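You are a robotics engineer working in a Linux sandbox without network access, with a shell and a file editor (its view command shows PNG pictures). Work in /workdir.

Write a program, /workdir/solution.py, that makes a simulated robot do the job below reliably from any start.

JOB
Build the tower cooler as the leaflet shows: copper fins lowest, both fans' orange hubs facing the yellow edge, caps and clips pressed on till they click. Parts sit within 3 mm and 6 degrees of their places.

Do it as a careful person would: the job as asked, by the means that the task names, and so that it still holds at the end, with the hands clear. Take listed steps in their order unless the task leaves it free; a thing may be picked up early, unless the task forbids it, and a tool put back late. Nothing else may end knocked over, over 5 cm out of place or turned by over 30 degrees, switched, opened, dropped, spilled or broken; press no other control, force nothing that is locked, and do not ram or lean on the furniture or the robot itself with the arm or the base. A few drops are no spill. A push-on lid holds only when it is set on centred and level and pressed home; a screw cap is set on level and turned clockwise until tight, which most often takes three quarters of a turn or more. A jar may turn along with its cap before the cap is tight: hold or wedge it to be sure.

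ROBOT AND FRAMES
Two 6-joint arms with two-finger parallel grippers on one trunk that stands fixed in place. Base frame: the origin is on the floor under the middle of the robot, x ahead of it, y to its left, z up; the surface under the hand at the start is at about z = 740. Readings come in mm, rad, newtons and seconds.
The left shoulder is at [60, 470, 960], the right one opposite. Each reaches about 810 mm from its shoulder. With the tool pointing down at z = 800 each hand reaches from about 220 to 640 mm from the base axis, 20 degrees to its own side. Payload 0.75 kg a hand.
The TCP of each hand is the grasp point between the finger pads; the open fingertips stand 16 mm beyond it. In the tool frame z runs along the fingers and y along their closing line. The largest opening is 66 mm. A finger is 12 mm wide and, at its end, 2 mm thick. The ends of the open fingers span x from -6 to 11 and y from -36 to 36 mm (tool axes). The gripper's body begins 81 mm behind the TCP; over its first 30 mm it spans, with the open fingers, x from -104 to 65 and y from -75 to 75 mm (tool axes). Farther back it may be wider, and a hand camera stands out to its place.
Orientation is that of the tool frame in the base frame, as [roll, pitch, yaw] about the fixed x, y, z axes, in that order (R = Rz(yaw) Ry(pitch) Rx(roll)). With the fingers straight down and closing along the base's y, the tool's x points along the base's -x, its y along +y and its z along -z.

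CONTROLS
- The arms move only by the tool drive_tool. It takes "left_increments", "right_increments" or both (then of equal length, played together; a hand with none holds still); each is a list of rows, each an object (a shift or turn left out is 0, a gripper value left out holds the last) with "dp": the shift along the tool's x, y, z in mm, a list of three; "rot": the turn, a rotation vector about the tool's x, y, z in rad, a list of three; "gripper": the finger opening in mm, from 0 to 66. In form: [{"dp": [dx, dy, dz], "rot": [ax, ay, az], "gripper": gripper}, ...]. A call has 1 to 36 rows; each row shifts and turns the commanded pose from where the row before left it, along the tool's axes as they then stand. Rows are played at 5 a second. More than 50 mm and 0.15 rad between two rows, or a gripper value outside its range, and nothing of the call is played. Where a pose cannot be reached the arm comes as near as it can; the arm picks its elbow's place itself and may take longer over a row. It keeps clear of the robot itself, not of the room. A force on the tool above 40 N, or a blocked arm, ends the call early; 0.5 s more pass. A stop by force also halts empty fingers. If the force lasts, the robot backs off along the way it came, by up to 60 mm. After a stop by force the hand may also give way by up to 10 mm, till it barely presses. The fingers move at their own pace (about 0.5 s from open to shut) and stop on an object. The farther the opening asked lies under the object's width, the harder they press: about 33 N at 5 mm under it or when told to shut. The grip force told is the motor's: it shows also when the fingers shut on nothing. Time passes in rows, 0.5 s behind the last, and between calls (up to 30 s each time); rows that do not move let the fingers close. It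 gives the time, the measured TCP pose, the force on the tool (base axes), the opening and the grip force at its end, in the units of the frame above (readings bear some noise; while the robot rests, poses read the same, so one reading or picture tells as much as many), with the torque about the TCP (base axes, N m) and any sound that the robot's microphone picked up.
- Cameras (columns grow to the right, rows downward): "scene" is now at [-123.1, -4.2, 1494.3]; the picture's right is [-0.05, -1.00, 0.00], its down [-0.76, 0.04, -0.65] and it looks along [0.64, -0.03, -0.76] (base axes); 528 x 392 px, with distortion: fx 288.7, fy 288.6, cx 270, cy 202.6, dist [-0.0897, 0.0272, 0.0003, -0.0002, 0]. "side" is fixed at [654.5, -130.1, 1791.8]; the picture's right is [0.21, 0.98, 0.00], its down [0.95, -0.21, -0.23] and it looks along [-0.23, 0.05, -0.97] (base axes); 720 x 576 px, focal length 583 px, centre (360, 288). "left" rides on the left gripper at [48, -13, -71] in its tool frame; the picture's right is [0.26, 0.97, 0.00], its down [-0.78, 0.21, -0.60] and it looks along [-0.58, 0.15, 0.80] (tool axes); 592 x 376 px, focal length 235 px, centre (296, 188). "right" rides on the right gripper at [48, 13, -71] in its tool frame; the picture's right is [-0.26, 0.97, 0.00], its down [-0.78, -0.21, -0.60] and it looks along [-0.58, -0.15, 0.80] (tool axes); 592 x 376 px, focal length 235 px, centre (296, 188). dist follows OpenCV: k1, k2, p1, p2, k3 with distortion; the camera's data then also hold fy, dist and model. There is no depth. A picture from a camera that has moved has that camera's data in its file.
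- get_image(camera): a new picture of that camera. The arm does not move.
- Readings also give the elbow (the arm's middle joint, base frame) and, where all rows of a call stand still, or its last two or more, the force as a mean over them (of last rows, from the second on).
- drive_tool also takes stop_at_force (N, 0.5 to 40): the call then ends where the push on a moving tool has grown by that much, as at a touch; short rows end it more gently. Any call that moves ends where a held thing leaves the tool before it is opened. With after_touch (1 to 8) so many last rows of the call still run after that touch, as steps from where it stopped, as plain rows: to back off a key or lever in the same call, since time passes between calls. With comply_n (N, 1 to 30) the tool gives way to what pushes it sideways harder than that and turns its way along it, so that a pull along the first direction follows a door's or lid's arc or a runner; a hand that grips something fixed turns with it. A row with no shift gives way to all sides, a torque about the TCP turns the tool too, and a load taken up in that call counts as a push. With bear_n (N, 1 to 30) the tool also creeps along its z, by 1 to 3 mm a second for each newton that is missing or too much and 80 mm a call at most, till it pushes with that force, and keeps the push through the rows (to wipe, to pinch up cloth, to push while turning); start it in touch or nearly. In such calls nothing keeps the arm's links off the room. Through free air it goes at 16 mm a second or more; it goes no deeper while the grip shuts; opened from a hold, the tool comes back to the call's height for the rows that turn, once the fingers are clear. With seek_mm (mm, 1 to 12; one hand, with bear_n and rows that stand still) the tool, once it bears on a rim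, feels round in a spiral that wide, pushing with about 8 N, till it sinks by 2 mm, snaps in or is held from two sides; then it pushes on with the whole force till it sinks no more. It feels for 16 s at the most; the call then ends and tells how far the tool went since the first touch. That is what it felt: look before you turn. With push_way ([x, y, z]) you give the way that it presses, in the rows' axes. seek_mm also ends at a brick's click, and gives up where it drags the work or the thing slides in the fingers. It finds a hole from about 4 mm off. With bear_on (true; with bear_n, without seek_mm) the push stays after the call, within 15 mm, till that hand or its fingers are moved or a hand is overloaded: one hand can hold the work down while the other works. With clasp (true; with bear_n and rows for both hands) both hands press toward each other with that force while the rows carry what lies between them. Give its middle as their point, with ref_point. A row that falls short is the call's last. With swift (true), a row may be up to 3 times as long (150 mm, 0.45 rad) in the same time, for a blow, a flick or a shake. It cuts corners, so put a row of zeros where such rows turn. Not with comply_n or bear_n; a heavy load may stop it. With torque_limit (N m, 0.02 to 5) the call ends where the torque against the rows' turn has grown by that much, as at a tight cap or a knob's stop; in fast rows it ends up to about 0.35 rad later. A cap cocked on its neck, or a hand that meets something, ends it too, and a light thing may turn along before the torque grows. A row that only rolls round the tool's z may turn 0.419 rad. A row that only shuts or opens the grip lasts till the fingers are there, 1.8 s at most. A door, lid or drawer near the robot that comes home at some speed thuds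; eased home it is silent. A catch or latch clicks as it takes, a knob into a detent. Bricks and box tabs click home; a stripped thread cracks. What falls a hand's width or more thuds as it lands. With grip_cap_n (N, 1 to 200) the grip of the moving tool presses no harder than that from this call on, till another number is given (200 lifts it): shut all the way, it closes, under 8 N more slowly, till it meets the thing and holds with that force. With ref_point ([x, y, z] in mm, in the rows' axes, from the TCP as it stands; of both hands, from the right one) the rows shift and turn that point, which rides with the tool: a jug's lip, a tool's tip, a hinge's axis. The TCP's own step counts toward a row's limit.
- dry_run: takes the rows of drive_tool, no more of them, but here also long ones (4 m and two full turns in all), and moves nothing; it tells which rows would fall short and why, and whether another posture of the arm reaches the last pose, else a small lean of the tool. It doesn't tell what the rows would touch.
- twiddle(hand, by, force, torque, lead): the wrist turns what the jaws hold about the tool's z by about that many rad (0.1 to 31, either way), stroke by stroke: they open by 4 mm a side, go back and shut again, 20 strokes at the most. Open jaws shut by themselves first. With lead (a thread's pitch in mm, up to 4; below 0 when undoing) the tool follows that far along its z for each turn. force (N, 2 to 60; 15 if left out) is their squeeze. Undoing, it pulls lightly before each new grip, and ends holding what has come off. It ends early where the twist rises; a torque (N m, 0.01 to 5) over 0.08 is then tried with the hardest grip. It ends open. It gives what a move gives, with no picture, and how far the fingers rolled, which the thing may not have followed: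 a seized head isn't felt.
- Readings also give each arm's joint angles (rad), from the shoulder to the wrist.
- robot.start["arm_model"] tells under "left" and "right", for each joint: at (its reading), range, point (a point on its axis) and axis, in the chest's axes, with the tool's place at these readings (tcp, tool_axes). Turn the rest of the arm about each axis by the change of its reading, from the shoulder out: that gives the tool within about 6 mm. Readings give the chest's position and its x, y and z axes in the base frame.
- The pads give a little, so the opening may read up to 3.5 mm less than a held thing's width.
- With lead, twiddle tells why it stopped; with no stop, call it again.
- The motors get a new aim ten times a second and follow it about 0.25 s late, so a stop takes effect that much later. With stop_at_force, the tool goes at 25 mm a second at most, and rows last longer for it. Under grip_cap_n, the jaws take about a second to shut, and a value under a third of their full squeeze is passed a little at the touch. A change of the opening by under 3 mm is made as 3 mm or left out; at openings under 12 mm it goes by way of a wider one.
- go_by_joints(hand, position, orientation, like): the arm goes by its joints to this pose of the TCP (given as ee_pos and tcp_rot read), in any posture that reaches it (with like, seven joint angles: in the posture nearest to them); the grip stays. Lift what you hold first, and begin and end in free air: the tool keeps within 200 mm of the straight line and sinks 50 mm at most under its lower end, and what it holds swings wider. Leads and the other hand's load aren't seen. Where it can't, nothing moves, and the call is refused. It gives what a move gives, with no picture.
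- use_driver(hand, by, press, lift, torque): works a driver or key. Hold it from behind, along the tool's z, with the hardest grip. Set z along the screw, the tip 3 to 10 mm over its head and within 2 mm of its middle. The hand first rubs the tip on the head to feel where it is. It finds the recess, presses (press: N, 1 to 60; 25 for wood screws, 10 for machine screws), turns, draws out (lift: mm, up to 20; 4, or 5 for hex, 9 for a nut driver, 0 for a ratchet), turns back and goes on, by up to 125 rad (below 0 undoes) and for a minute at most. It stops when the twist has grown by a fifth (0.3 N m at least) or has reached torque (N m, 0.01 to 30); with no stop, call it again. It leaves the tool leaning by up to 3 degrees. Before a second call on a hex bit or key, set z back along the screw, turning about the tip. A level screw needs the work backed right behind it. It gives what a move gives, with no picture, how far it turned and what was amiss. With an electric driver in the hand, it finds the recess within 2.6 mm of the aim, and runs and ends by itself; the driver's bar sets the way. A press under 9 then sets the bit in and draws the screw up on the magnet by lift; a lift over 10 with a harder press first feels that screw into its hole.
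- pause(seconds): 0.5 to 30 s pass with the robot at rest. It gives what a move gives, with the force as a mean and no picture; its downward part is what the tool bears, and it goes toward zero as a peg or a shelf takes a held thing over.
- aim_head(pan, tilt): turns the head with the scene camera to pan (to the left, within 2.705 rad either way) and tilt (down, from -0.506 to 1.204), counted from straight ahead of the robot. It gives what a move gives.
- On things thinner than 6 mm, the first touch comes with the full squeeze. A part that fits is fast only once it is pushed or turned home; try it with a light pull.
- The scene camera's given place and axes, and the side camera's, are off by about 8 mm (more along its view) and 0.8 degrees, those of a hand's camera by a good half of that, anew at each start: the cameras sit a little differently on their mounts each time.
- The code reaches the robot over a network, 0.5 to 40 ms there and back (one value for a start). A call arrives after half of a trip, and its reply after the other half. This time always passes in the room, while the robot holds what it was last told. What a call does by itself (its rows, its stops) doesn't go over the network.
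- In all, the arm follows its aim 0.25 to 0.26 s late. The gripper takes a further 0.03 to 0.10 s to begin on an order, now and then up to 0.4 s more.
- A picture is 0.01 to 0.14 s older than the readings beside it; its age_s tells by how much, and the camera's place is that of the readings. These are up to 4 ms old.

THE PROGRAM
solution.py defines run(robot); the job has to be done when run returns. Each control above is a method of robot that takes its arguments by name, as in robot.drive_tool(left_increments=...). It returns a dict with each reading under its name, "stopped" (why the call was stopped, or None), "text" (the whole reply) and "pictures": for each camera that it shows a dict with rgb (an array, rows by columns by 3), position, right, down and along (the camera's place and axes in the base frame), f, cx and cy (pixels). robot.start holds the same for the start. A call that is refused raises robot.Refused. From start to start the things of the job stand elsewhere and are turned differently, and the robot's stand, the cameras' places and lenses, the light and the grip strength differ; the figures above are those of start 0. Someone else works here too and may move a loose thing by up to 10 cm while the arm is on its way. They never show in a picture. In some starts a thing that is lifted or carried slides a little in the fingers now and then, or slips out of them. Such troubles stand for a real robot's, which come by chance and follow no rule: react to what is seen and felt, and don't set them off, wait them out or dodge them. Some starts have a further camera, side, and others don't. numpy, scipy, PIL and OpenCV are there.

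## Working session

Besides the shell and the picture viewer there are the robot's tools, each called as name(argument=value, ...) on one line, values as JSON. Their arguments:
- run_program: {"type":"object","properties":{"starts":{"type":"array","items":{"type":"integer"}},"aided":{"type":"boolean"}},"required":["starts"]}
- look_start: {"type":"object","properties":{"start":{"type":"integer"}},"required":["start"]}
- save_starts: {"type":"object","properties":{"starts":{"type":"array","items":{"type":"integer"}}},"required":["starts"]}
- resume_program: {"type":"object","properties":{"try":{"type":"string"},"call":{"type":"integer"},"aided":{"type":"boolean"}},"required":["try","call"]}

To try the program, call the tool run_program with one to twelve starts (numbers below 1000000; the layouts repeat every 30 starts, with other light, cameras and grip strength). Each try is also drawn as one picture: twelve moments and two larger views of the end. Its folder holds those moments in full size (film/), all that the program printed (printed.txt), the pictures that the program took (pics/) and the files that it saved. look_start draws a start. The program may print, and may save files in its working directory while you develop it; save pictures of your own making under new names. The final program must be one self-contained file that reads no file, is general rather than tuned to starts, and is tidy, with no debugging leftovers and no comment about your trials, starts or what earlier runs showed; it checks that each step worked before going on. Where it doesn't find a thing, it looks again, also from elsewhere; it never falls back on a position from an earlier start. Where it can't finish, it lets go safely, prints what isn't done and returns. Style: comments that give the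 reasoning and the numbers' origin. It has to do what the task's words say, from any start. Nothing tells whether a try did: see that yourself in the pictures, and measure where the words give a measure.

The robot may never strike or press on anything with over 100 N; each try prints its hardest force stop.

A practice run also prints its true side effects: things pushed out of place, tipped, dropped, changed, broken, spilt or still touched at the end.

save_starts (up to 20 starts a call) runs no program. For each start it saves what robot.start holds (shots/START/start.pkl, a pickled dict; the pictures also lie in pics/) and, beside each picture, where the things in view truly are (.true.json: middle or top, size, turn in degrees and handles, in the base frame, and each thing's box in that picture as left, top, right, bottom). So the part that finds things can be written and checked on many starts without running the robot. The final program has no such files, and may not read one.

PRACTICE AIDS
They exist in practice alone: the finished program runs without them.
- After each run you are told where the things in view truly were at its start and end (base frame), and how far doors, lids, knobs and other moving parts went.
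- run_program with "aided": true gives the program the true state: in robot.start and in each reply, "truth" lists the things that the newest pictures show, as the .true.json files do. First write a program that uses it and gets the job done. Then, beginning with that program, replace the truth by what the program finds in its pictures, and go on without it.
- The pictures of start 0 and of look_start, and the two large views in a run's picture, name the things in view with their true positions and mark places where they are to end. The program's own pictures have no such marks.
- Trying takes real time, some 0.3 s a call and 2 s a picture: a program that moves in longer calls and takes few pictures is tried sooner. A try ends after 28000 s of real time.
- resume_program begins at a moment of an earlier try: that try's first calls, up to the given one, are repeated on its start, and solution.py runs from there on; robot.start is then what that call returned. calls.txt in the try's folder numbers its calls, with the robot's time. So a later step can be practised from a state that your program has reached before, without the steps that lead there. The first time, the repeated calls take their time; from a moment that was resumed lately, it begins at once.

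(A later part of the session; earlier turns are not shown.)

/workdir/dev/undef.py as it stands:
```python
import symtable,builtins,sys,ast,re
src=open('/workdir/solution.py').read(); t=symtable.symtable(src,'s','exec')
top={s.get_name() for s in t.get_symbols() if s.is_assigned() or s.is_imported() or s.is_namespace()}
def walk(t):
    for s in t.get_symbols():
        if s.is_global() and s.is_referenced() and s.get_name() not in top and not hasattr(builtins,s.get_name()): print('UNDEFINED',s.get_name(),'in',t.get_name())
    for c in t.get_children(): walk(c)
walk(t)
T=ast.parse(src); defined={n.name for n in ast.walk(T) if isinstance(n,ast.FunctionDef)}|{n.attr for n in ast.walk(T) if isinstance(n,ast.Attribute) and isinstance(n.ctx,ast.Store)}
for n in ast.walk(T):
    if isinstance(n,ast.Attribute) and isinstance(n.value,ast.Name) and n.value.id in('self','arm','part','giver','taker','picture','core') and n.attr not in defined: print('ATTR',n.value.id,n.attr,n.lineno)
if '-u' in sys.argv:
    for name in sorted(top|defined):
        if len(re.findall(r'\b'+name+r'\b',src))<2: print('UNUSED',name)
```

```bash
cd /workdir; sed -n '/STEP 14/,$p' runs/041_start3/debug.txt | cut -c1-150 | grep -v "hover\|vantage" | head -110
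```

```text
 790   STEP 14 clip
 792    measure clip 0.9 163 [ 0.35  1.2   0.7   0.15 -0.13  0.07] [0.95 0.94]
 794    measure clip 0.66 141 [-0.59  0.06  0.17  0.22  0.13  0.08] [0.9  0.72]
 798    pick clip right pitch 0 skew 0 miss [0.17 0.4  0.44] width 8.8 9.3 33.6
 800    load clip 0.71 90 [-0.69  0.02  0.27 -0.38  0.78 -0.5 ]
 800    meeting right [380.   0. 950.] 59.99999999999999 45.0
 802    load clip 0.67 90 [ 0.41  0.11  0.21 -0.38 -0.14  0.22]
 804    sees 0.81 238 [-0.82  0.06 -0.41 -0.37 -0.87  0.5 ]
 806    sees 0.85 168 [ 0.14 -0.22  0.35 -0.   -0.75 -0.62]
 812    took [ 0.62 -1.05  0.05 -0.06  0.18 -0.02] 8.8
 816    load clip 0.8 101 [ 0.09 -0.34  0.48 -0.05 -0.24 -0.44]
 818    load clip 0.8 101 [-0.16  0.16  0.05  0.06  0.41 -0.05]
 818    measure core 0.82 400 [-1.07 -0.42  0.4   0.03 -0.16  0.08] [0.   0.36 0.75]
 826    sinks to 5.0: 6.6 [-0.71 -0.92  0.46 -0.24 -0.06] False
 827    stir 6.6 -> -0.0 [-0.14  0.19] [2.6, -4.7, 1.3] False
 828    push 6 [-0.44  0.49 -0.24] [-2.1, 2.0, 6.0] 8.8 False
 829    push 9 [-0.44  0.39 -0.33] [-2.2, 3.4, 9.0] 8.8 False
 830    push 12 [-0.44  0.29 -0.43] [-0.7, 1.8, 11.2] 8.8 False
 831    heard: snap
 831    push 14 [-0.74 -0.01 -1.44] [-1.0, 1.9, 12.4] 8.8 True
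 833   STEP 15 clip
 836    measure clip 0.85 208 [ 1.42 -0.37 -0.25 -0.13  0.29 -0.14] [0.95 0.89]
 838    measure clip 0.73 178 [-0.92  0.56  0.46 -0.31 -0.56 -0.03] [0.9  0.78]
 842    pick clip right pitch 0 skew 0 miss [-0.81 -0.09  0.88] width 8.8 9.3 33.1
 844    load clip 0.83 99 [ 1.37  0.02 -0.32  0.07 -0.6   0.04]
 844    meeting right [380. -80. 950.] 119.99999999999999 45.0
 845 DROP clip [ 462. -169.  917.]
 846    heard: thud
 846 Once more, as the clip was let fall.
 853    examine clip [ 466.02 -180.31  746.43] 7 [(0.95, True), (0.81, False), (0.93, True)] 0.0
 858    examine clip [329.58  51.86 765.23] 177 [(0.72, True)] 0.0
 865    examine clip [ 461.97 -180.63  748.84] 8 [(0.92, True), (0.82, False), (0.93, True)] 0.0
 867    measure clip 0.78 265 [-0.95 -4.34 -3.26 -1.43  3.24  0.09] [1.   0.11]
 869    measure clip 0.74 237 [-1.4  -3.81 -3.28 -1.09  3.63  0.04] [1.   0.11]
 873    pick clip right pitch 8 skew 0 miss [ 1.67 -1.69  1.2 ] width 10.9 10 33.1
 875    load clip 0.34 162 [ 0.34 -0.19  1.27 -0.51  1.09  1.05]
 875    LOAD clip 0.5 165 [ 0.07 -0.8  -1.17 -4.07  1.2   1.42]
 875    LOAD clip 0.58 169 [ 0.02 -1.12 -2.2  -5.64  0.74  1.68]
 875    LOAD clip 0.62 134 [-0.03  2.6  -3.39 -1.87  0.78  1.36]
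 877    load clip 0.69 136 [-0.27 -0.07 -0.07 -0.02  0.6  -0.14]
 877    measure core 0.79 421 [ 0.91  0.22 -0.17 -0.31  0.15 -0.  ] [0.   0.14 0.67]
 882    sinks to 5.0: 3.5 [-0.7  -0.34  0.18 -0.17  0.13] False
 883    stir 3.5 -> -0.7 [-0.47 -0.41] [1.9, 4.5, 4.1] False
 884    push 6 [-0.26 -0.12 -0.78] [1.0, 1.2, 13.1] 10.9 False
 885    push 9 [-0.26 -0.12 -0.68] [-1.6, -3.0, 12.6] 10.9 False
 886    push 12 [-0.25  0.09 -0.77] [0.2, -0.9, 17.0] 10.9 False
 887    push 14 [-0.25 -0.01 -0.77] [0.8, 2.3, 18.9] 10.9 False
 891    measure core 0.8 502 [ 0.21  0.01  0.26  0.02 -0.01  0.01] [0.   0.14 0.67]
 891    over_seat clip 0.81 194 0 [-1.04 -0.35  2.09  0.86  2.35 -1.43]
 891    near [-1.04 -0.35  2.09  0.86  2.35 -1.43]
 901    push 6 [ 0.91  1.09 12.44] [-2.5, -1.7, 15.8] 0.0 False
 902    push 10 [ 0.92  1.1  12.37] [1.4, 3.2, 20.9] 0.0 False
 903    push 14 [ 0.91  1.09 12.26] [1.8, 4.1, 25.8] 0.0 False
 904    push 18 [ 0.62  0.31 12.37] [-2.0, -2.3, 24.4] 0.0 False
 905    push 22 [ 0.72  0.41 12.27] [0.5, 2.5, 30.6] 0.0 False
 906    push 26 [ 0.62  0.21 12.17] [0.3, 0.8, 34.5] 0.0 False
 919    tug 5.134002161931335 10.9 [0.0, 0.9, -1.9]
 920    stir 5.1 -> 0.1 [-0.81 -1.48] [2.9, 5.9, 0.6] False
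 921    push 6 [-0.7  -1.18 -0.1 ] [0.4, 1.8, 11.0] 10.9 False
 922    push 9 [-0.7  -1.18  0.  ] [-2.1, -3.0, 9.9] 10.9 False
 923    push 12 [-0.7  -1.18  0.01] [1.1, 0.6, 13.6] 10.9 False
 924    push 14 [-0.7  -1.18  0.01] [-1.2, -2.2, 14.4] 10.9 False
 937    push 6 [ 0.4   0.3  12.54] [-0.2, -0.2, 16.9] 0.0 False
 938    push 10 [ 0.31  0.3  12.46] [2.6, 3.1, 21.1] 0.0 False
 939    push 14 [-0.09 -0.09 12.46] [0.5, -2.4, 21.6] 0.0 False
 940    push 18 [ 0.01  0.11 12.27] [2.5, 5.4, 30.3] 0.0 False
 941    push 22 [-0.2  -0.19 12.35] [1.7, 1.8, 31.7] 0.0 False
 942    push 26 [-0.19 -0.09 12.16] [3.8, 5.6, 38.4] 0.0 False
 955    tug 5.061304117627401 10.9 [-1.2, -0.6, -1.1]
 956    stir 5.1 -> -0.0 [-2.04 -0.6 ] [-0.3, 1.5, 1.1] False
 957    push 6 [-1.93 -0.1  -0.12] [-1.5, -4.0, 8.8] 10.9 False
 958    push 9 [-2.13  0.1  -0.11] [-1.3, -2.9, 10.7] 10.9 False
 959    push 12 [-2.03  0.4  -0.21] [0.3, 1.6, 17.0] 10.9 False
 960    push 14 [-2.02 -0.1  -0.3 ] [-0.5, -2.1, 16.8] 10.9 False
 973    push 6 [ 0.52  0.9  12.58] [-0.9, -1.2, 17.5] 0.0 False
 974    push 10 [ 0.62  0.7  12.47] [0.4, 2.8, 21.1] 0.0 False
 975    push 14 [ 0.71  0.9  12.35] [1.7, 5.5, 28.4] 0.0 False
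 976    push 18 [ 0.51  0.4  12.36] [-0.9, -0.4, 29.1] 0.0 False
 977    push 22 [ 0.12  0.32 12.29] [-0.2, 1.6, 33.2] 0.0 False
 989    tug 6.010347251816597 10.9 [0.6, 0.9, -2.1]
 990    stir 6.0 -> 4.2 [-1.93 -1.77] [0.6, 0.7, -0.2] False
 991    stir 4.2 -> -0.3 [-0.81 -1.29] [3.3, 8.1, 0.3] False
 992    push 6 [-0.91 -1.38 -0.21] [-1.4, -3.4, 4.4] 10.9 False
 993    push 9 [-1.11 -1.38 -0.4 ] [-0.3, -0.1, 7.2] 10.9 False
 994    push 12 [-1.   -1.18 -0.58] [0.8, 3.2, 14.3] 10.9 False
 995    push 14 [-1.09 -1.27 -0.56] [2.1, 4.0, 14.8] 10.9 False
 998 A clip is on its rod but does not click.
1005 built 16 cpu 94
```

```bash
cd /workdir && wc -l src/*.py && cat mk.sh
```

```text
    88 src/a_geom.py
    93 src/b_shape.py
   146 src/c_parts.py
   200 src/d_picture.py
   265 src/e_arm.py
   241 src/f_sight.py
   172 src/g_world.py
   247 src/h_bench.py
   320 src/i_plan.py
   320 src/j_skills.py
   147 src/k_site.py
   234 src/l_fitting.py
   114 src/m_job.py
    11 src/z_run.py
  2598 total
#!/bin/bash
# mk.sh exp/eN.py  -> experiment build ; no arg -> production build
cd /workdir; if [ -n "$1" ]; then cat src/[a-z]_*.py exp/logger.py $1 > solution.py; else cat src/[a-z]_*.py > solution.py; fi; python -m py_compile solution.py
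python dev/undef.py
```

```bash
cd /workdir && cat src/h_bench.py
```

```text
# Views that cover the bench: (x, y, the way the camera looks).  The second set looks from other
# sides, for what the first one missed.
VIEWS = [{"right": [(300, -110, 0.2), (420, -110, 0.2), (540, -110, 0.2), (670, -110, 0.2), (670, -380, 0.2), (540, -380, 0.2),
                    (420, -380, 0.2), (300, -380, 0.2), (400, -270, 1.7), (450, -80, 1.7), (520, -380, -1.2)],
          "left": [(300, 170, -0.2), (420, 170, -0.2), (540, 170, -0.2), (620, 60, -0.2), (400, 20, -1.8), (430, 250, 1.0)]},
         {"right": [(x, y, yaw) for y, yaw in ((-480, -1.0), (-330, 1.2), (-180, -0.6), (-30, 1.2)) for x in (290, 430, 570, 690)],
          "left": [(x, y, yaw) for y, yaw in ((300, -1.2), (120, 0.6)) for x in (300, 450, 600)]}]
CELL = BENCH[1, 0] - BENCH[0, 0]
GRID = len(set(BENCH[:, 1])), len(set(BENCH[:, 0]))
NOWHERE = np.zeros(GRID, bool)


def cells(points):
    """Row and column of the bench's grid under each point."""
    index = np.clip(np.rint((points[..., 1::-1] - BENCH[0, 1::-1]) / CELL), 0, np.subtract(GRID, 1)).astype(int)
    return index[..., 0], index[..., 1]


def footprint(kind, pose, margin=0.0):
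    """The grid cells under a part."""
    mask = np.zeros(GRID, np.uint8)
    cv2.fillConvexPoly(mask, cv2.convexHull(np.array(cells(corners_of(kind, pose))[::-1], np.int32).T.copy()), 1)
    return cv2.dilate(mask, cv2.getStructuringElement(cv2.MORPH_ELLIPSE, (2 * round(margin / CELL) + 1,) * 2)) > 0


def middle(part):
    return centre_of(part.kind, part.pose)


def believed(stays):
    """The best attested stays of each kind.  Larger parts go first, and what would stand
    inside one of them is some detail of it."""
    chosen = []
    for kind, count in COUNTS.items():
        taken = np.zeros(GRID, bool)
        for part in chosen:
            if part.kind != "cover" or kind == "fan":
                taken |= footprint(part.kind, part.pose, 20 if kind == "fan" and part.kind in ("copper", "aluminium") else 0)
        candidates = [s for s in stays if s.kind == kind and (kind == "clip" or not taken[cells(middle(s))])]
        chosen += sorted(candidates, key=lambda s: -s.evidence)[:count]
    return chosen


class Bench:
    """The parts that are still loose, the tower, and where the mat is bare."""

    def __init__(self, robot):
        self.arms = [Arm(robot, "left"), Arm(robot, "right")]
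        self.loose = []
        self.lost = []                  # parts that are not where they were
        self.core = None
        self.sited = False              # whether the core stands where it is to be built on
        self.built = []                 # (kind, pose on the core) of what has been put on
        self.tower = SHAPES["core"]
        self.mat = np.zeros(GRID, bool)

    def other(self, arm):
        return self.arms[arm is self.arms[0]]

    def shape_of(self, part):
        return self.tower if part is self.core else SHAPES[part.kind]

    def standing(self, but=None):
        return [part for part in self.loose + [self.core] if part not in (None, but)]

    def add_to_tower(self, kind, seat):
        """The more play a part has on the tower, the less its edges say about where the rods are."""
        self.built.append((kind, seat))
        self.tower = Shape().add(self.tower).add(SHAPES[kind], seat, {"cap": 1.0, "cover": 0.5, "cradle": 0.5}.get(kind, 0.1))

    def take_away(self, part):
        """What lay with bare mat all round it leaves bare mat."""
        self.loose.remove(part)
        under = footprint(part.kind, part.pose, 12 if part.kind == "fan" else 8)
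        around = footprint(part.kind, part.pose, 20) & ~under
        for other in self.standing():
            around &= ~footprint(other.kind, other.pose, 8)
        if around.any() and self.mat[around].mean() > 0.85:
            self.mat |= under

    def lose(self, part):
        """Note that a part has to be looked for; returns the trouble to be raised."""
        if part in self.loose:
            self.take_away(part)
        self.lost.append(part)
        return Trouble("the %s is not where it was" % part.kind)

    def note_mat(self, picture):
        pixels = picture.project(BENCH + TABLE * UP)
        bare = cv2.erode(colours(picture)["mat"].astype(np.uint8), np.ones((2, 2), np.uint8))
        self.mat |= (picture.shows(pixels) & (picture.at(bare, pixels) > 0)).reshape(GRID)

    def look(self, arm):
        picture = arm.look()
        self.note_mat(picture)
        return picture

    def view(self, arm, target, distance, yaw=None):
        """A picture of a place, or None if the arm cannot get one."""
        pose = arm.viewpoint(np.asarray(target, float), distance, yaw)
        if pose is not None and arm.load is None:
            self.other(arm).park()
            arm.travel(pose, grip=0)
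            return arm.look()

    def nearest_arm(self, place):
        return min(self.arms, key=lambda arm: (arm.load is not None, norm(place - arm.shoulder)))

    def closer_views(self, part, k):
        """Two views from either side of a part; the larger k, the more from the side."""
        place = middle(part)
        arm = self.nearest_arm(place)
        if part.kind == "fan" and k and not part.awkward:       # its faces show best at the wide picture's ends
            outward = np.arctan2(*(place - arm.shoulder)[1::-1])
            return [(arm, place + side * (60 + 30 * k) * part.pose[:3, 1], 250, outward + wrap(heading(part.pose) - outward, np.pi)) for side in (-1, 1)]
        return [(arm, place + side * 50 * part.pose[:3, level_axis(part.pose)], 260, side * (0.4 + 0.5 * k)) for side in (-1, 1)]

    def wide_views(self, views):
        return [(arm, (x, y, TABLE), 370, yaw) for arm in self.arms[::-1] for x, y, yaw in views[arm.side]]

    # ---- finding everything
    def survey(self):
        """Look over the whole bench, and again closely at whatever stays doubtful."""
        pictures, sightings = [], []

        def take(views):
            for picture in filter(None, (self.view(*view) for view in views)):
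                pictures.append(copy.copy(picture))     # without the large maps that are made next
                sightings.extend(Sighting(picture, kind, fit) for kind, fit in parts_in(picture))
            return believed(reconciled(self.arms, sightings))

        for views in VIEWS:
            parts = take(self.wide_views(views))
            for k in range(3):
                closer = [view for part in parts if part.doubtful for view in self.closer_views(part, k)]
                parts = take(closer) if closer else parts
            if len(parts) == sum(COUNTS.values()) and not any(part.doubtful for part in parts):
                break
        while pictures:
            picture = pictures.pop()
            picture.camera = picture.arm.pose_at(picture.q) @ picture.arm.mount
            self.note_mat(picture)
        for part in parts:
            print("   survey", part.kind, part.pose[:3, 3], round(lean(part.pose) / DEG), round(part.evidence, 2), round(part.hub, 2))
            part.settle()
            if part.kind == "cap" and any(p.kind == "cover" and footprint(p.kind, p.pose)[cells(middle(part))] for p in parts):
                part.pose = level(part.pose, TABLE + PLATE)
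        # What has not been seen is searched for one by one, beginning in the middle of the bench.
        self.lost = [Stay(kind, shift(450, -100, TABLE)) for kind in COUNTS for _ in range(COUNTS[kind] - sum(p.kind == kind for p in parts))]
        self.core = next(part for part in parts + self.lost if part.kind == "core")
        self.loose = [part for part in parts if part is not self.core]

    # ---- finding one part again
    def screens_for(self, part):
        """(shape, pose) of what may hide some of a part."""
        return [(self.shape_of(p), p.pose) for p in self.standing(part) if norm(p.pose[:3, 3] - part.pose[:3, 3]) < 160]

    def strays(self, picture, part):
        """Sightings of this part's kind, however it lies, that no known part accounts for."""
        kind, others = part.kind, self.standing(part)
        tower = [(self.tower, self.core.pose)] * (part is not self.core)

        def unknown(fit):
            place = centre_of(kind, fit.pose)
            return corners_of(kind, fit.pose)[:, 2].min() > TABLE - 20 and not any(
                norm(middle(p) - place) < 14 if p.kind == kind else self.shape_of(p).depth(carry(inv(p.pose), place[None]))[0] > 0 for p in others)

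        if kind == "cap":       # a sighting does not tell its height, so the known caps are blanked out
            for pose in [p.pose for p in others if p.kind == kind] + [self.core.pose @ seat for k, seat in self.built if k == kind]:
                picture.blind |= picture.outline(SHAPES[kind], pose, 2)
            return [Sighting(picture, kind, fit) for fit in caps_in(picture, tower)]
        fits = list(filter(unknown, sighted(picture, kind, lies_of(kind)[0])))
        if not any(fit.share > 0.85 for fit in fits):
            on_tower = BENCH[norm((BENCH - self.core.pose[:3, 3])[:, :2], axis=1) < 75]
            for lie, (rise, places) in itertools.product(lies_of(kind), ((0, BENCH), (40, on_tower), (100, on_tower))):
                fits += filter(unknown, sighted(picture, kind, lie._replace(rest=shift(z=rise) @ lie.rest), True, places))
        return [Sighting(picture, kind, fit, tower) for fit in distinct(fits, lambda pose: centre_of(kind, pose))]

    def sight_again(self, picture, part, stay):
        """The sighting, if any, of a lost part near where it was last seen."""
        if part.kind == "cap":
            misses = [(norm(picture.project(s.pose[:3, 3]) - picture.project(stay.pose[:3, 3])), s) for s in self.strays(picture, part)]
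            return [s for miss, s in sorted(misses, key=lambda item: item[0])[:1] if miss < 25]
        def fit_from(pose, spread):
            starts = [turned(pose, a * DEG, centre_of(part.kind, np.eye(4))) for a in (-6, 0, 6)]
            fit = picture.find(SHAPES[part.kind], starts, 20, spread, screens, 5)
            return picture.fit(SHAPES[part.kind], fit.pose, spread, screens=screens)

        screens = self.screens_for(stay) if part is not self.core else ()
        fit, square = fit_from(stay.pose, (15, 15, 15, 0.15, 0.15, 0.15)), grounded(part.kind, stay.pose)
        if square is not None:      # that is how most things come to rest, so it is believed if it fits about as well
            other = fit_from(square, prior_in(inv(square)[:3, :3], (15, 15, 2, 0.008, 0.008, 0.15)))
            fit = other if other.share > fit.share - 0.04 else fit
        return [Sighting(picture, part.kind, fit, screens)] * (fit.share > PROOF[part.kind][0] and fit.seen > 50)

    def examine(self, part, sighting):
        """Whether further views bear out this sighting of a lost part; if so it gets its new pose."""
        sightings = [sighting]
        stay = consensus(sightings)
        for k in range(3):
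            for picture in filter(None, (self.view(*view) for view in self.closer_views(stay, k))):
                sightings += self.sight_again(picture, part, stay)
                stay = consensus(sightings)
            print("   examine", part.kind, middle(stay), round(lean(stay.pose) / DEG), [(round(s.share, 2), s in stay.sightings) for s in sightings], round(stay.hub, 2))
            if len(stay.sightings) <= k + 1:
                return False
            if not stay.doubtful:
                break
        if stay.doubtful or corners_of(part.kind, stay.pose)[:, 2].min() < TABLE - 7:
            return False
        stay.settle()
        part.pose, part.flat, part.rest = stay.pose, stay.flat, stay.rest
        return True

    def find_again(self, part, everywhere=True):
        """Look for a lost part, first around its last place; whether it was found."""
        last, tried = part.pose[:3, 3] * (1, 1, 0) + TABLE * UP, []
        views = [(self.nearest_arm(last), last, 340, yaw) for yaw in (None, 1.0, -1.0)]
        views += [view for more in VIEWS if everywhere for view in self.wide_views(more)]
        for picture in filter(None, (self.view(*view) for view in views)):
            self.note_mat(picture)
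            if part is self.core and self.built:        # its colours are covered up by now
                if self.measure(picture, part, 110, range(-40, 41, 10), least=0.6):
                    return True
                continue
            for sighting in self.strays(picture, part):
                if sum(norm(centre_of(part.kind, sighting.pose) - place) < 25 for place in tried) < 2:
                    tried.append(centre_of(part.kind, sighting.pose))
                    if self.examine(part, sighting):
                        self.loose += [part] * (part is not self.core)
                        return True
        return False

    # ---- finding one part exactly
    def measure(self, picture, part, reach, turns=(0,), screens=(), least=0.5):
        """Update a part's pose from a picture, if at least this share of its edges is found."""
        screens = list(screens) + self.screens_for(part)
        if part.kind == "cap":
            fit = cap_near(picture, part.pose, reach)
        else:
            start, spread = part.resting(), (10, 10, 1.5, 0.004, 0.004, 0.1) if part.flat else (10, 10, 2.5, 0.025, 0.025, 0.1)
            fit = picture.find(self.shape_of(part), [turned(start, a * DEG) for a in turns], reach, prior_in(inv(start)[:3, :3], spread), screens)
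        print("   measure", part.kind, round(fit.share, 2), round(fit.seen), offset(part.pose, fit.pose) * (1, 1, 1, 57, 57, 57),
              "" if part.kind == "cap" else painted(picture, PAINT[part.kind], fit.pose)[:, 0])
        if fit.share > least:
            part.pose = fit.pose
        return fit.share > least
```

```bash
cd /workdir && cat src/j_skills.py
```

```text
# ======================================================================================
# Handling: taking a part, setting it down, and getting it into a hand that can put it on.
# ======================================================================================
class Handler(Planner):
    def regard_load(self, arm):
        """Measure how the part sits in the fingers.  They centre it and square it up along their closing
        line, but it may have slid between them or swung about that line; that is believed only on good evidence."""
        kind, picture, tool = arm.load.kind, self.look(arm), arm.pose
        back = inv(arm.taken)

        def fitted(start, expected, spread, reaches):
            return picture.fit(SHAPES[kind], tool @ start, prior_in(back[:3, :3], spread, carry(back, TIP)), reaches, expected=tool @ expected)

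        # A clip's ends are hidden or out of the picture, so where it was taken counts for more.
        fit = fitted(arm.grasp, arm.taken, (0.5, 0.4, 0.7, 0.01, 0.007, 0.02) if kind == "clip" else (1.5, 0.4, 0.7, 0.01, 0.015, 0.02), (4, 2.5, 1.5))
        print("   load", kind, round(fit.share, 2), round(fit.seen), offset(arm.grasp, inv(tool) @ fit.pose) * (1, 1, 1, 57, 57, 57))
        least = fit.share + 0.1
        for x, z, swing in lattice((0, -5, 5), (0, 4, -4), (0, -7, 7, -15, 15, -26, 26)):
            if least > 0.97:
                break
            start = shift(*TIP + (x, 0, z)) @ turn(y=swing * DEG) @ shift(*-TIP) @ inv(back)
            other = fitted(start, start, (3, 0.4, 1.5, 0.01, 0.06, 0.02), (7, 4, 2.5, 1.5))
            merit = other.share - (abs(x) + abs(z)) / 200 - abs(swing) / 400
            if merit > least and other.seen > 0.6 * fit.seen:
                fit, least, arm.taken = other, merit, inv(tool) @ other.pose
                print("   LOAD", kind, round(fit.share, 2), round(fit.seen), offset(arm.grasp, inv(tool) @ fit.pose) * (1, 1, 1, 57, 57, 57))
        if fit.share < 0.4:
            raise Trouble("the %s sits oddly in the fingers" % kind)
        arm.grasp, arm.picture = inv(tool) @ fit.pose, picture
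        return picture

    def reach_for(self, arm, part, grip, above=20):
        """Look, come nearer and look again, go down and shut the fingers.  Returns the part's pose in the tool frame."""
        planned, place = part.pose, middle(part)
        self.other(arm).park()
        arm.travel(arm.drawn_in(shift(z=above - 20) @ part.pose @ grip.tool @ shift(15, 0, -70)), grip=grip.opening)
        if not self.measure(self.look(arm), part, 14, (-8, 0, 8)):
            raise self.lose(part)
        if part.kind == "cap":      # from this far, its place is sure but not how it lies
            part.pose = shift(*middle(part) - place) @ planned
        arm.move(arm.drawn_in(shift(z=above) @ part.pose @ grip.tool))
        if not self.measure(self.look(arm), part, 5):
            raise self.lose(part)
        if part.kind == "cap" and part.pose[:3, 2] @ planned[:3, 2] < 0.97:
            raise Trouble("the cap lies otherwise than it seemed")
        T = part.pose @ grip.tool
        part.failed.append(grip.tool)
        for height in (above - 8, 4):
            arm.move(arm.drawn_in(shift(z=height) @ T), pace=10)
        arm.move(T, pace=10, free=False)
        if (arm.pose - T)[2, 3] > 1.5:
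            arm.move(shift(z=-1) @ T, pace=10, free=False)
        if (arm.pose - T)[2, 3] > 3.5:
            raise self.missed(part, "met something beside")
        miss = offset(T, arm.pose)
        arm.set_grip(0)
        print("   pick", part.kind, arm.side, "pitch %.0f skew %.0f" % (grip.pitch / DEG, grip.skew / DEG), "miss", miss[:3], "width", arm.opening, grip.hold.width, arm.reply[arm.side + "_grasp_force"])
        # The pads give, so the opening reads up to 3.5 mm less than the width; more, and a part has jammed askew.
        if not max(grip.hold.width - 4, 0.8) < arm.opening < grip.hold.width + (0.6 if grip.skew else 2):
            if part.kind == "cap" and arm.opening < 1:      # it stands lower than it seemed
                part.pose = shift(z=TABLE + 6 - middle(part)[2]) @ part.pose
            arm.set_grip(grip.opening)
            raise self.missed(part, "missed")
        part.failed.pop()
        return shift(-miss[0], 0, -miss[2]) @ grip.held

    def missed(self, part, how):
        """Another grip is tried next.  If that fails too, the part is looked at afresh from several sides."""
        if len(part.failed) % 2 == 0:
            self.lose(part)
        return Trouble("the fingers %s the %s" % (how, part.kind))

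    def pick(self, arm, part, grip):
        arm.take(part, grip, self.reach_for(arm, part, grip))
        self.take_away(part)
        arm.move(arm.drawn_in(shift(z=25) @ arm.pose), pace=8)
        self.regard_load(arm)

    def let_go(self, arm, spare):
        arm.load = None
        arm.set_grip(min(WIDEST, arm.hold.width + spare))

    def put(self, arm, goal):
        """Set the load down on the mat and see that it lies there."""
        part = arm.load
        self.other(arm).park()
        arm.travel(shift(z=22) @ goal @ inv(arm.grasp))
        with contextlib.suppress(Trouble):      # however it sits, it has to be set down
            self.regard_load(arm)
        T = goal @ inv(arm.grasp)
        arm.move(shift(z=6) @ T, pace=10)
        arm.move(shift(z=-2) @ T, pace=5, free=False)
        miss = (arm.pose @ arm.grasp - goal)[:3, 3]
        print("   put miss", miss)
        if miss[2] > 4:
            self.mat &= ~footprint(part.kind, goal, 12)
            raise Trouble("something lies where the %s was to go" % part.kind)
        part.lay(shift(*miss[:2]) @ goal, True, on_mat(part.kind, tilt_of(goal)))
        if part.kind == "cap":
            part.pose = cap_at((*middle(part)[:2], TABLE + 6), tilt_of(goal), heading(goal, 1) - np.pi / 2)
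        arm.relax()
        self.loose.append(part)
        self.let_go(arm, 12)
        arm.move(shift(z=22) @ T, pace=12)
        if not self.measure(self.look(arm), part, 8, (-6, 0, 6)):
            raise self.lose(part)

    def clear(self, way, reserved=NOWHERE, depth=0):
        """Set aside one of the things that hinder this way; whether there was any."""
        hindrances = self.lying_on(way.part) + way.blockers
        if hindrances:
            self.set_aside(hindrances[0], reserved | footprint(way.part.kind, way.part.pose, 30), depth + 1)
        return bool(hindrances)

    def move_part(self, part, find_goals, pitches=ANY_PITCH, reserved=NOWHERE, depth=0):
        """Take a part to the best of the places that find_goals() lists; whether there was a way."""
        for _ in range(5 if depth < 4 else 0):
            way = self.plan(part, find_goals(), 25, pitches)
            if way is None:
                break
            if not self.clear(way, reserved, depth):
                self.pick(way.arm, part, way.grip)
                self.put(way.arm, way.goal)
                return True
        return False

    def set_aside(self, part, reserved, depth=0):
        """Move a part to a free place outside the reserved cells."""
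        rest = on_mat(part.kind, tilt_of(part.pose))
        if not any(self.move_part(part, lambda: self.handy_spots(part, rest, reserved, arm), ANY_PITCH, reserved, depth) for arm in self.arms[::-1]):
            raise Trouble("no way to set the %s aside" % part.kind)

    def relay(self, part, finals):
        """Set a part down where one of these (cost, arm, grip) can take it."""
        finals = sorted((final for final in finals if final[0] < np.inf), key=lambda final: final[0])
        for count in (10, 60):
            few = [final for arm in self.arms for final in [f for f in finals if f[1] is arm][:count]]
            if few and self.move_part(part, lambda: self.relay_spots(part, few)):
                return
        if not self.nudge(part):
            self.set_right(part)

    def push_along(self, way):
        """Push a part with the shut fingertips."""
        arm, (start, end) = way.arm, way.grip
        print("   push along", way.part.kind, offset(way.part.pose, way.goal) * (1, 1, 1, 57, 57, 57))
        self.other(arm).park()
        arm.travel(shift(z=25) @ start, grip=0)
        for height in (12, 5, 1):
            arm.move(shift(z=height) @ start, pace=10)
        arm.move(shift(z=1) @ end, pace=6, free=False)
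        arm.move(arm.drawn_in(shift(z=25) @ end), pace=10)
        self.take_away(way.part)
        way.part.pose = way.goal
        self.loose.append(way.part)

    def nudge(self, part):
        """Push a part at the edge of reach so that it comes nearer or turns to where it can be gripped;
        whether there was a way."""
        way = self.push_into_reach(part)
        if way is not None and not self.clear(way):
            self.push_along(way)
            if not self.measure(self.view(way.arm, middle(part), 230) or self.look(way.arm), part, 25, range(-30, 31, 6)):
                raise self.lose(part)
        return way is not None

    def roll_up(self, way):
        """A fan that lies flat, or a cradle that lies upside down, is too wide for the fingers.  So one of them
        bears on its top, which lets the other press on its side, and they roll it over its far edge.  Neither
        slides if the two forces are about equal."""
        arm, part, (edge, hands) = way.arm, way.part, way.grip
        print("   roll up", arm.side, edge[:3, 3], heading(edge) / DEG, hands[0][:3, 2], round(way.cost))
        edge = inv(part.pose) @ edge
        self.other(arm).park()
        arm.travel(arm.drawn_in(shift(z=50) @ part.pose @ edge @ hands[0]), grip=WIDEST)
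        self.measure(self.look(arm), part, 10, (-4, 0, 4))
        edge = part.pose @ edge
        part.failed.append(edge @ hands[0])
        for aside, height in ((3, 20), (3, 6), (-2, 2), (0, -3)):
            arm.move(edge @ shift(0, aside, height) @ hands[0], pace=10 if height > 5 else 4, free=height > 5)
        try:
            arm.move(arm.pose, press=13)
            arm.set_grip(58, grip_cap_n=13)
            print("   rolled", arm.opening, arm.reply[arm.side + "_force"], arm.reply[arm.side + "_grasp_force"])
            for stage in (hands[1:2], hands[2:len(ROLL)]):
                arm.move(*(edge @ T for T in stage), press=13)
                print("   rolled", arm.opening, arm.reply[arm.side + "_force"], arm.reply[arm.side + "_grasp_force"], (arm.pose - edge @ stage[-1])[:3, 3])
                if arm.opening < 59:
                    raise Trouble("the fingers slid off the %s" % part.kind)
            arm.move(*(edge @ T for T in hands[len(ROLL):]), pace=6, press=7)
            print("   tipped", (arm.pose - edge @ hands[-1])[:3, 3])
        finally:
            self.lose(part)
            arm.relax()
            arm.set_grip(WIDEST, grip_cap_n=200)
        arm.move(shift(z=8) @ arm.pose, arm.drawn_in(shift(z=8) @ arm.pose @ shift(z=-50)), pace=10)

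    def set_right(self, part):
        """One step toward making a part that fell awkwardly lie so that it can be gripped."""
        flat = part.kind in ("fan", "cradle") and np.ptp(corners_of(part.kind, part.pose)[:, 2]) < 40 and middle(part)[2] < TABLE + 35
        roll = flat and self.best_roll(part, part.pose, self.room([part]))
        way = roll or (flat and self.push_to_roll(part)) or self.best_shove(part)
        if way is None:
            raise Failure("the %s has fallen where it cannot be taken" % part.kind)
        if self.clear(way):
            return
        if roll:
            return self.roll_up(way)
        part.failed.append(way.grip[0])
        self.push_along(way)
        self.lose(part)

    def turn_cap(self, cap):
        """Give a cap a quarter turn toward upright: take it with the hand leaning one way, and set it
        down with the hand leaning the other way.  It rocks the last 10 degrees by itself."""
        rest = shift(z=1) @ on_mat("cap", tilt_of(cap.pose) - 80)
        if not self.move_part(cap, lambda: self.handy_spots(cap, rest), STEEP):
            self.relay(cap, [(cost, self.arms[1], grip) for cost, grip in grips(cap, STEEP[:1], False)])

    def fetch(self, kind, goals, rise):
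        """Take a part of this kind in a grip with which it can go to one of the goals: (arm, goal)."""
        for _ in range(10):
            parts = sorted((part for part in self.loose if part.kind == kind), key=lambda part: norm(part.pose[:3, 3] - self.core.pose[:3, 3]))
            upright = [part for part in parts if tilt_of(part.pose) == 0]
            ways = [way for way in (self.plan(part, goals, rise, GENTLE, True) for part in upright) if way]
            if ways:
                way = min(ways, key=lambda way: way.cost + 80 * len(self.lying_on(way.part)))
                if not self.clear(way):
                    self.pick(way.arm, way.part, way.grip)
                    return way.arm, way.goal
            elif upright:
                self.relay(upright[0], [(cost + self.best_goal(arm, grip.held, grip.hold.width, goals, rise)[0], arm, grip)
                                        for cost, grip in grips(upright[0], GENTLE, True) if not grip.skew for arm in self.arms])
            elif kind == "cap":
                self.turn_cap(parts[0])
            else:
                taken = self.fetch_lying_clip(parts, goals, rise)
                if taken:
                    return taken
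        raise Trouble("no way to take the %s" % kind)

    # ---- turning a clip upright between the two hands
    def fetch_lying_clip(self, clips, goals, rise):
        """Returns (arm, goal), or None after a step that only prepares the way."""
        def last_leg(taker):
            options = [(abs(pitch) + self.best_goal(taker, grip.held, OVER_BAR.width, goals, rise)[0], grip)
                       for pitch in GENTLE for grip in (Grip(OVER_BAR, flip, pitch * DEG) for flip in (0, np.pi))]
            return sorted((option for option in options if option[0] < np.inf), key=lambda option: option[0])[:3]

        onward = {giver: last_leg(self.other(giver)) for giver in self.arms}
        givers = [giver for giver in self.arms if onward[giver]]
        ways = [Way(cost + onward[giver][0][0] + 80 * len(self.lying_on(clip)), clip, giver, grip, None, blockers)
                for giver in givers for clip in clips for cost, grip, blockers in self.picks(giver, clip, GENTLE, True)]
        for way in sorted(ways, key=lambda way: way.cost)[:8]:
            _, pose, grip = self.meeting(way.arm, way.grip.held, onward[way.arm])
            if pose is not None:
                if self.clear(way):
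                    return None
                self.pick(way.arm, way.part, way.grip)
                self.hand_over(way.arm, pose, grip)
                taker = self.other(way.arm)
                return taker, self.best_goal(taker, grip.held, OVER_BAR.width, goals, rise)[1]
        return self.relay(clips[0], [(cost + onward[giver][0][0], giver, grip) for giver in givers
                                     for cost, grip in grips(clips[0], GENTLE, True) if not grip.skew and grip.hold.cost < 6])

    def meeting(self, giver, held, options):
        """Where the other hand can take the clip over with one of these (cost, grip): (cost, the clip's pose, grip)."""
        taker, best = self.other(giver), (np.inf, None, None)
        giving = carry(inv(held), hand_points(22))
        for cost, grip in options:
            if cKDTree(giving).query(carry(grip.tool, hand_points(grip.opening)))[0].min() < 9:
                continue
            # The giver's fingers should not stand between the taker's camera and the socket.
            cost += 10 * (carry(grip.held @ inv(held), TIP)[0] > 0)
            for yaw, roll, _ in lattice(np.arange(0, 360, 20), (35, 45, 55), 0):
                axes = turn(z=yaw * DEG) @ turn(y=roll * DEG)
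                # Each hand keeps to its own side.
                if (axes @ (inv(held) - grip.tool))[1, 2] * np.sign(giver.shoulder[1]) < -1.1:
                    for place in lattice((330, 380, 430), (-80, 0, 80), TABLE + 210):
                        pose = shift(*place) @ axes
                        T, U = pose @ inv(held), pose @ grip.tool
                        if giver.reaches(T, 25) and taker.reaches(U, 25):
                            total = cost + posture_cost(giver, T) + posture_cost(taker, U) + abs(roll - 45) / 5 + abs(place[1]) / 40
                            best = min(best, (total, pose, grip), key=lambda item: item[0])
        return best

    def hand_over(self, giver, pose, grip):
        """One hand holds the clip out, turned by half a right angle, and the other takes it from
        the side that is to be its top."""
        taker, clip = self.other(giver), giver.load
        print("   meeting", giver.side, pose[:3, 3], heading(pose) / DEG, lean(pose) / DEG)
        giver.travel(pose @ inv(giver.grasp))
        self.regard_load(giver)
        pose = giver.pose @ giver.grasp
        # From afar the taker sees both ends of the bar.  The giver's fingers keep it square about its x.
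        taker.travel(pose @ grip.tool @ shift(22, 0, -85), grip=grip.opening)
        for spread, slides in (((4, 4, 3, 0.008, 0.025, 0.06), (0, -6, 6)), ((1.5, 0.4, 0.5, 0.003, 0.01, 0.02), (0,))):
            picture = taker.look()
            fit = max((picture.fit(SHAPES["clip"], pose @ shift(y=slide), spread, (10, 6, 4, 2.5, 1.5), [(finger_shape(giver.opening), giver.pose)], pose)
                       for slide in slides), key=lambda fit: fit.share)
            print("   sees", round(fit.share, 2), round(fit.seen), offset(pose, fit.pose) * (1, 1, 1, 57, 57, 57))
            if fit.share > 0.45:
                pose = fit.pose
            taker.move(pose @ grip.tool @ shift(z=-20), pace=15)
        T = pose @ grip.tool
        for back in (12, 7, 3, 0):
            taker.move(T @ shift(z=-back), pace=8)
        miss = offset(T, taker.pose)
        taker.set_grip(0)
        print("   took", miss * (1, 1, 1, 57, 57, 57), taker.opening)
        if not -4 < taker.opening - grip.hold.width < 2:
            taker.set_grip(grip.opening)
            raise Trouble("the handover missed")
        taker.take(clip, grip, shift(-miss[0], 0, -miss[2]) @ grip.held)
        self.let_go(giver, 12)
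        giver.move(giver.pose @ shift(z=-60), pace=15)
        giver.park()
        self.regard_load(taker)
```

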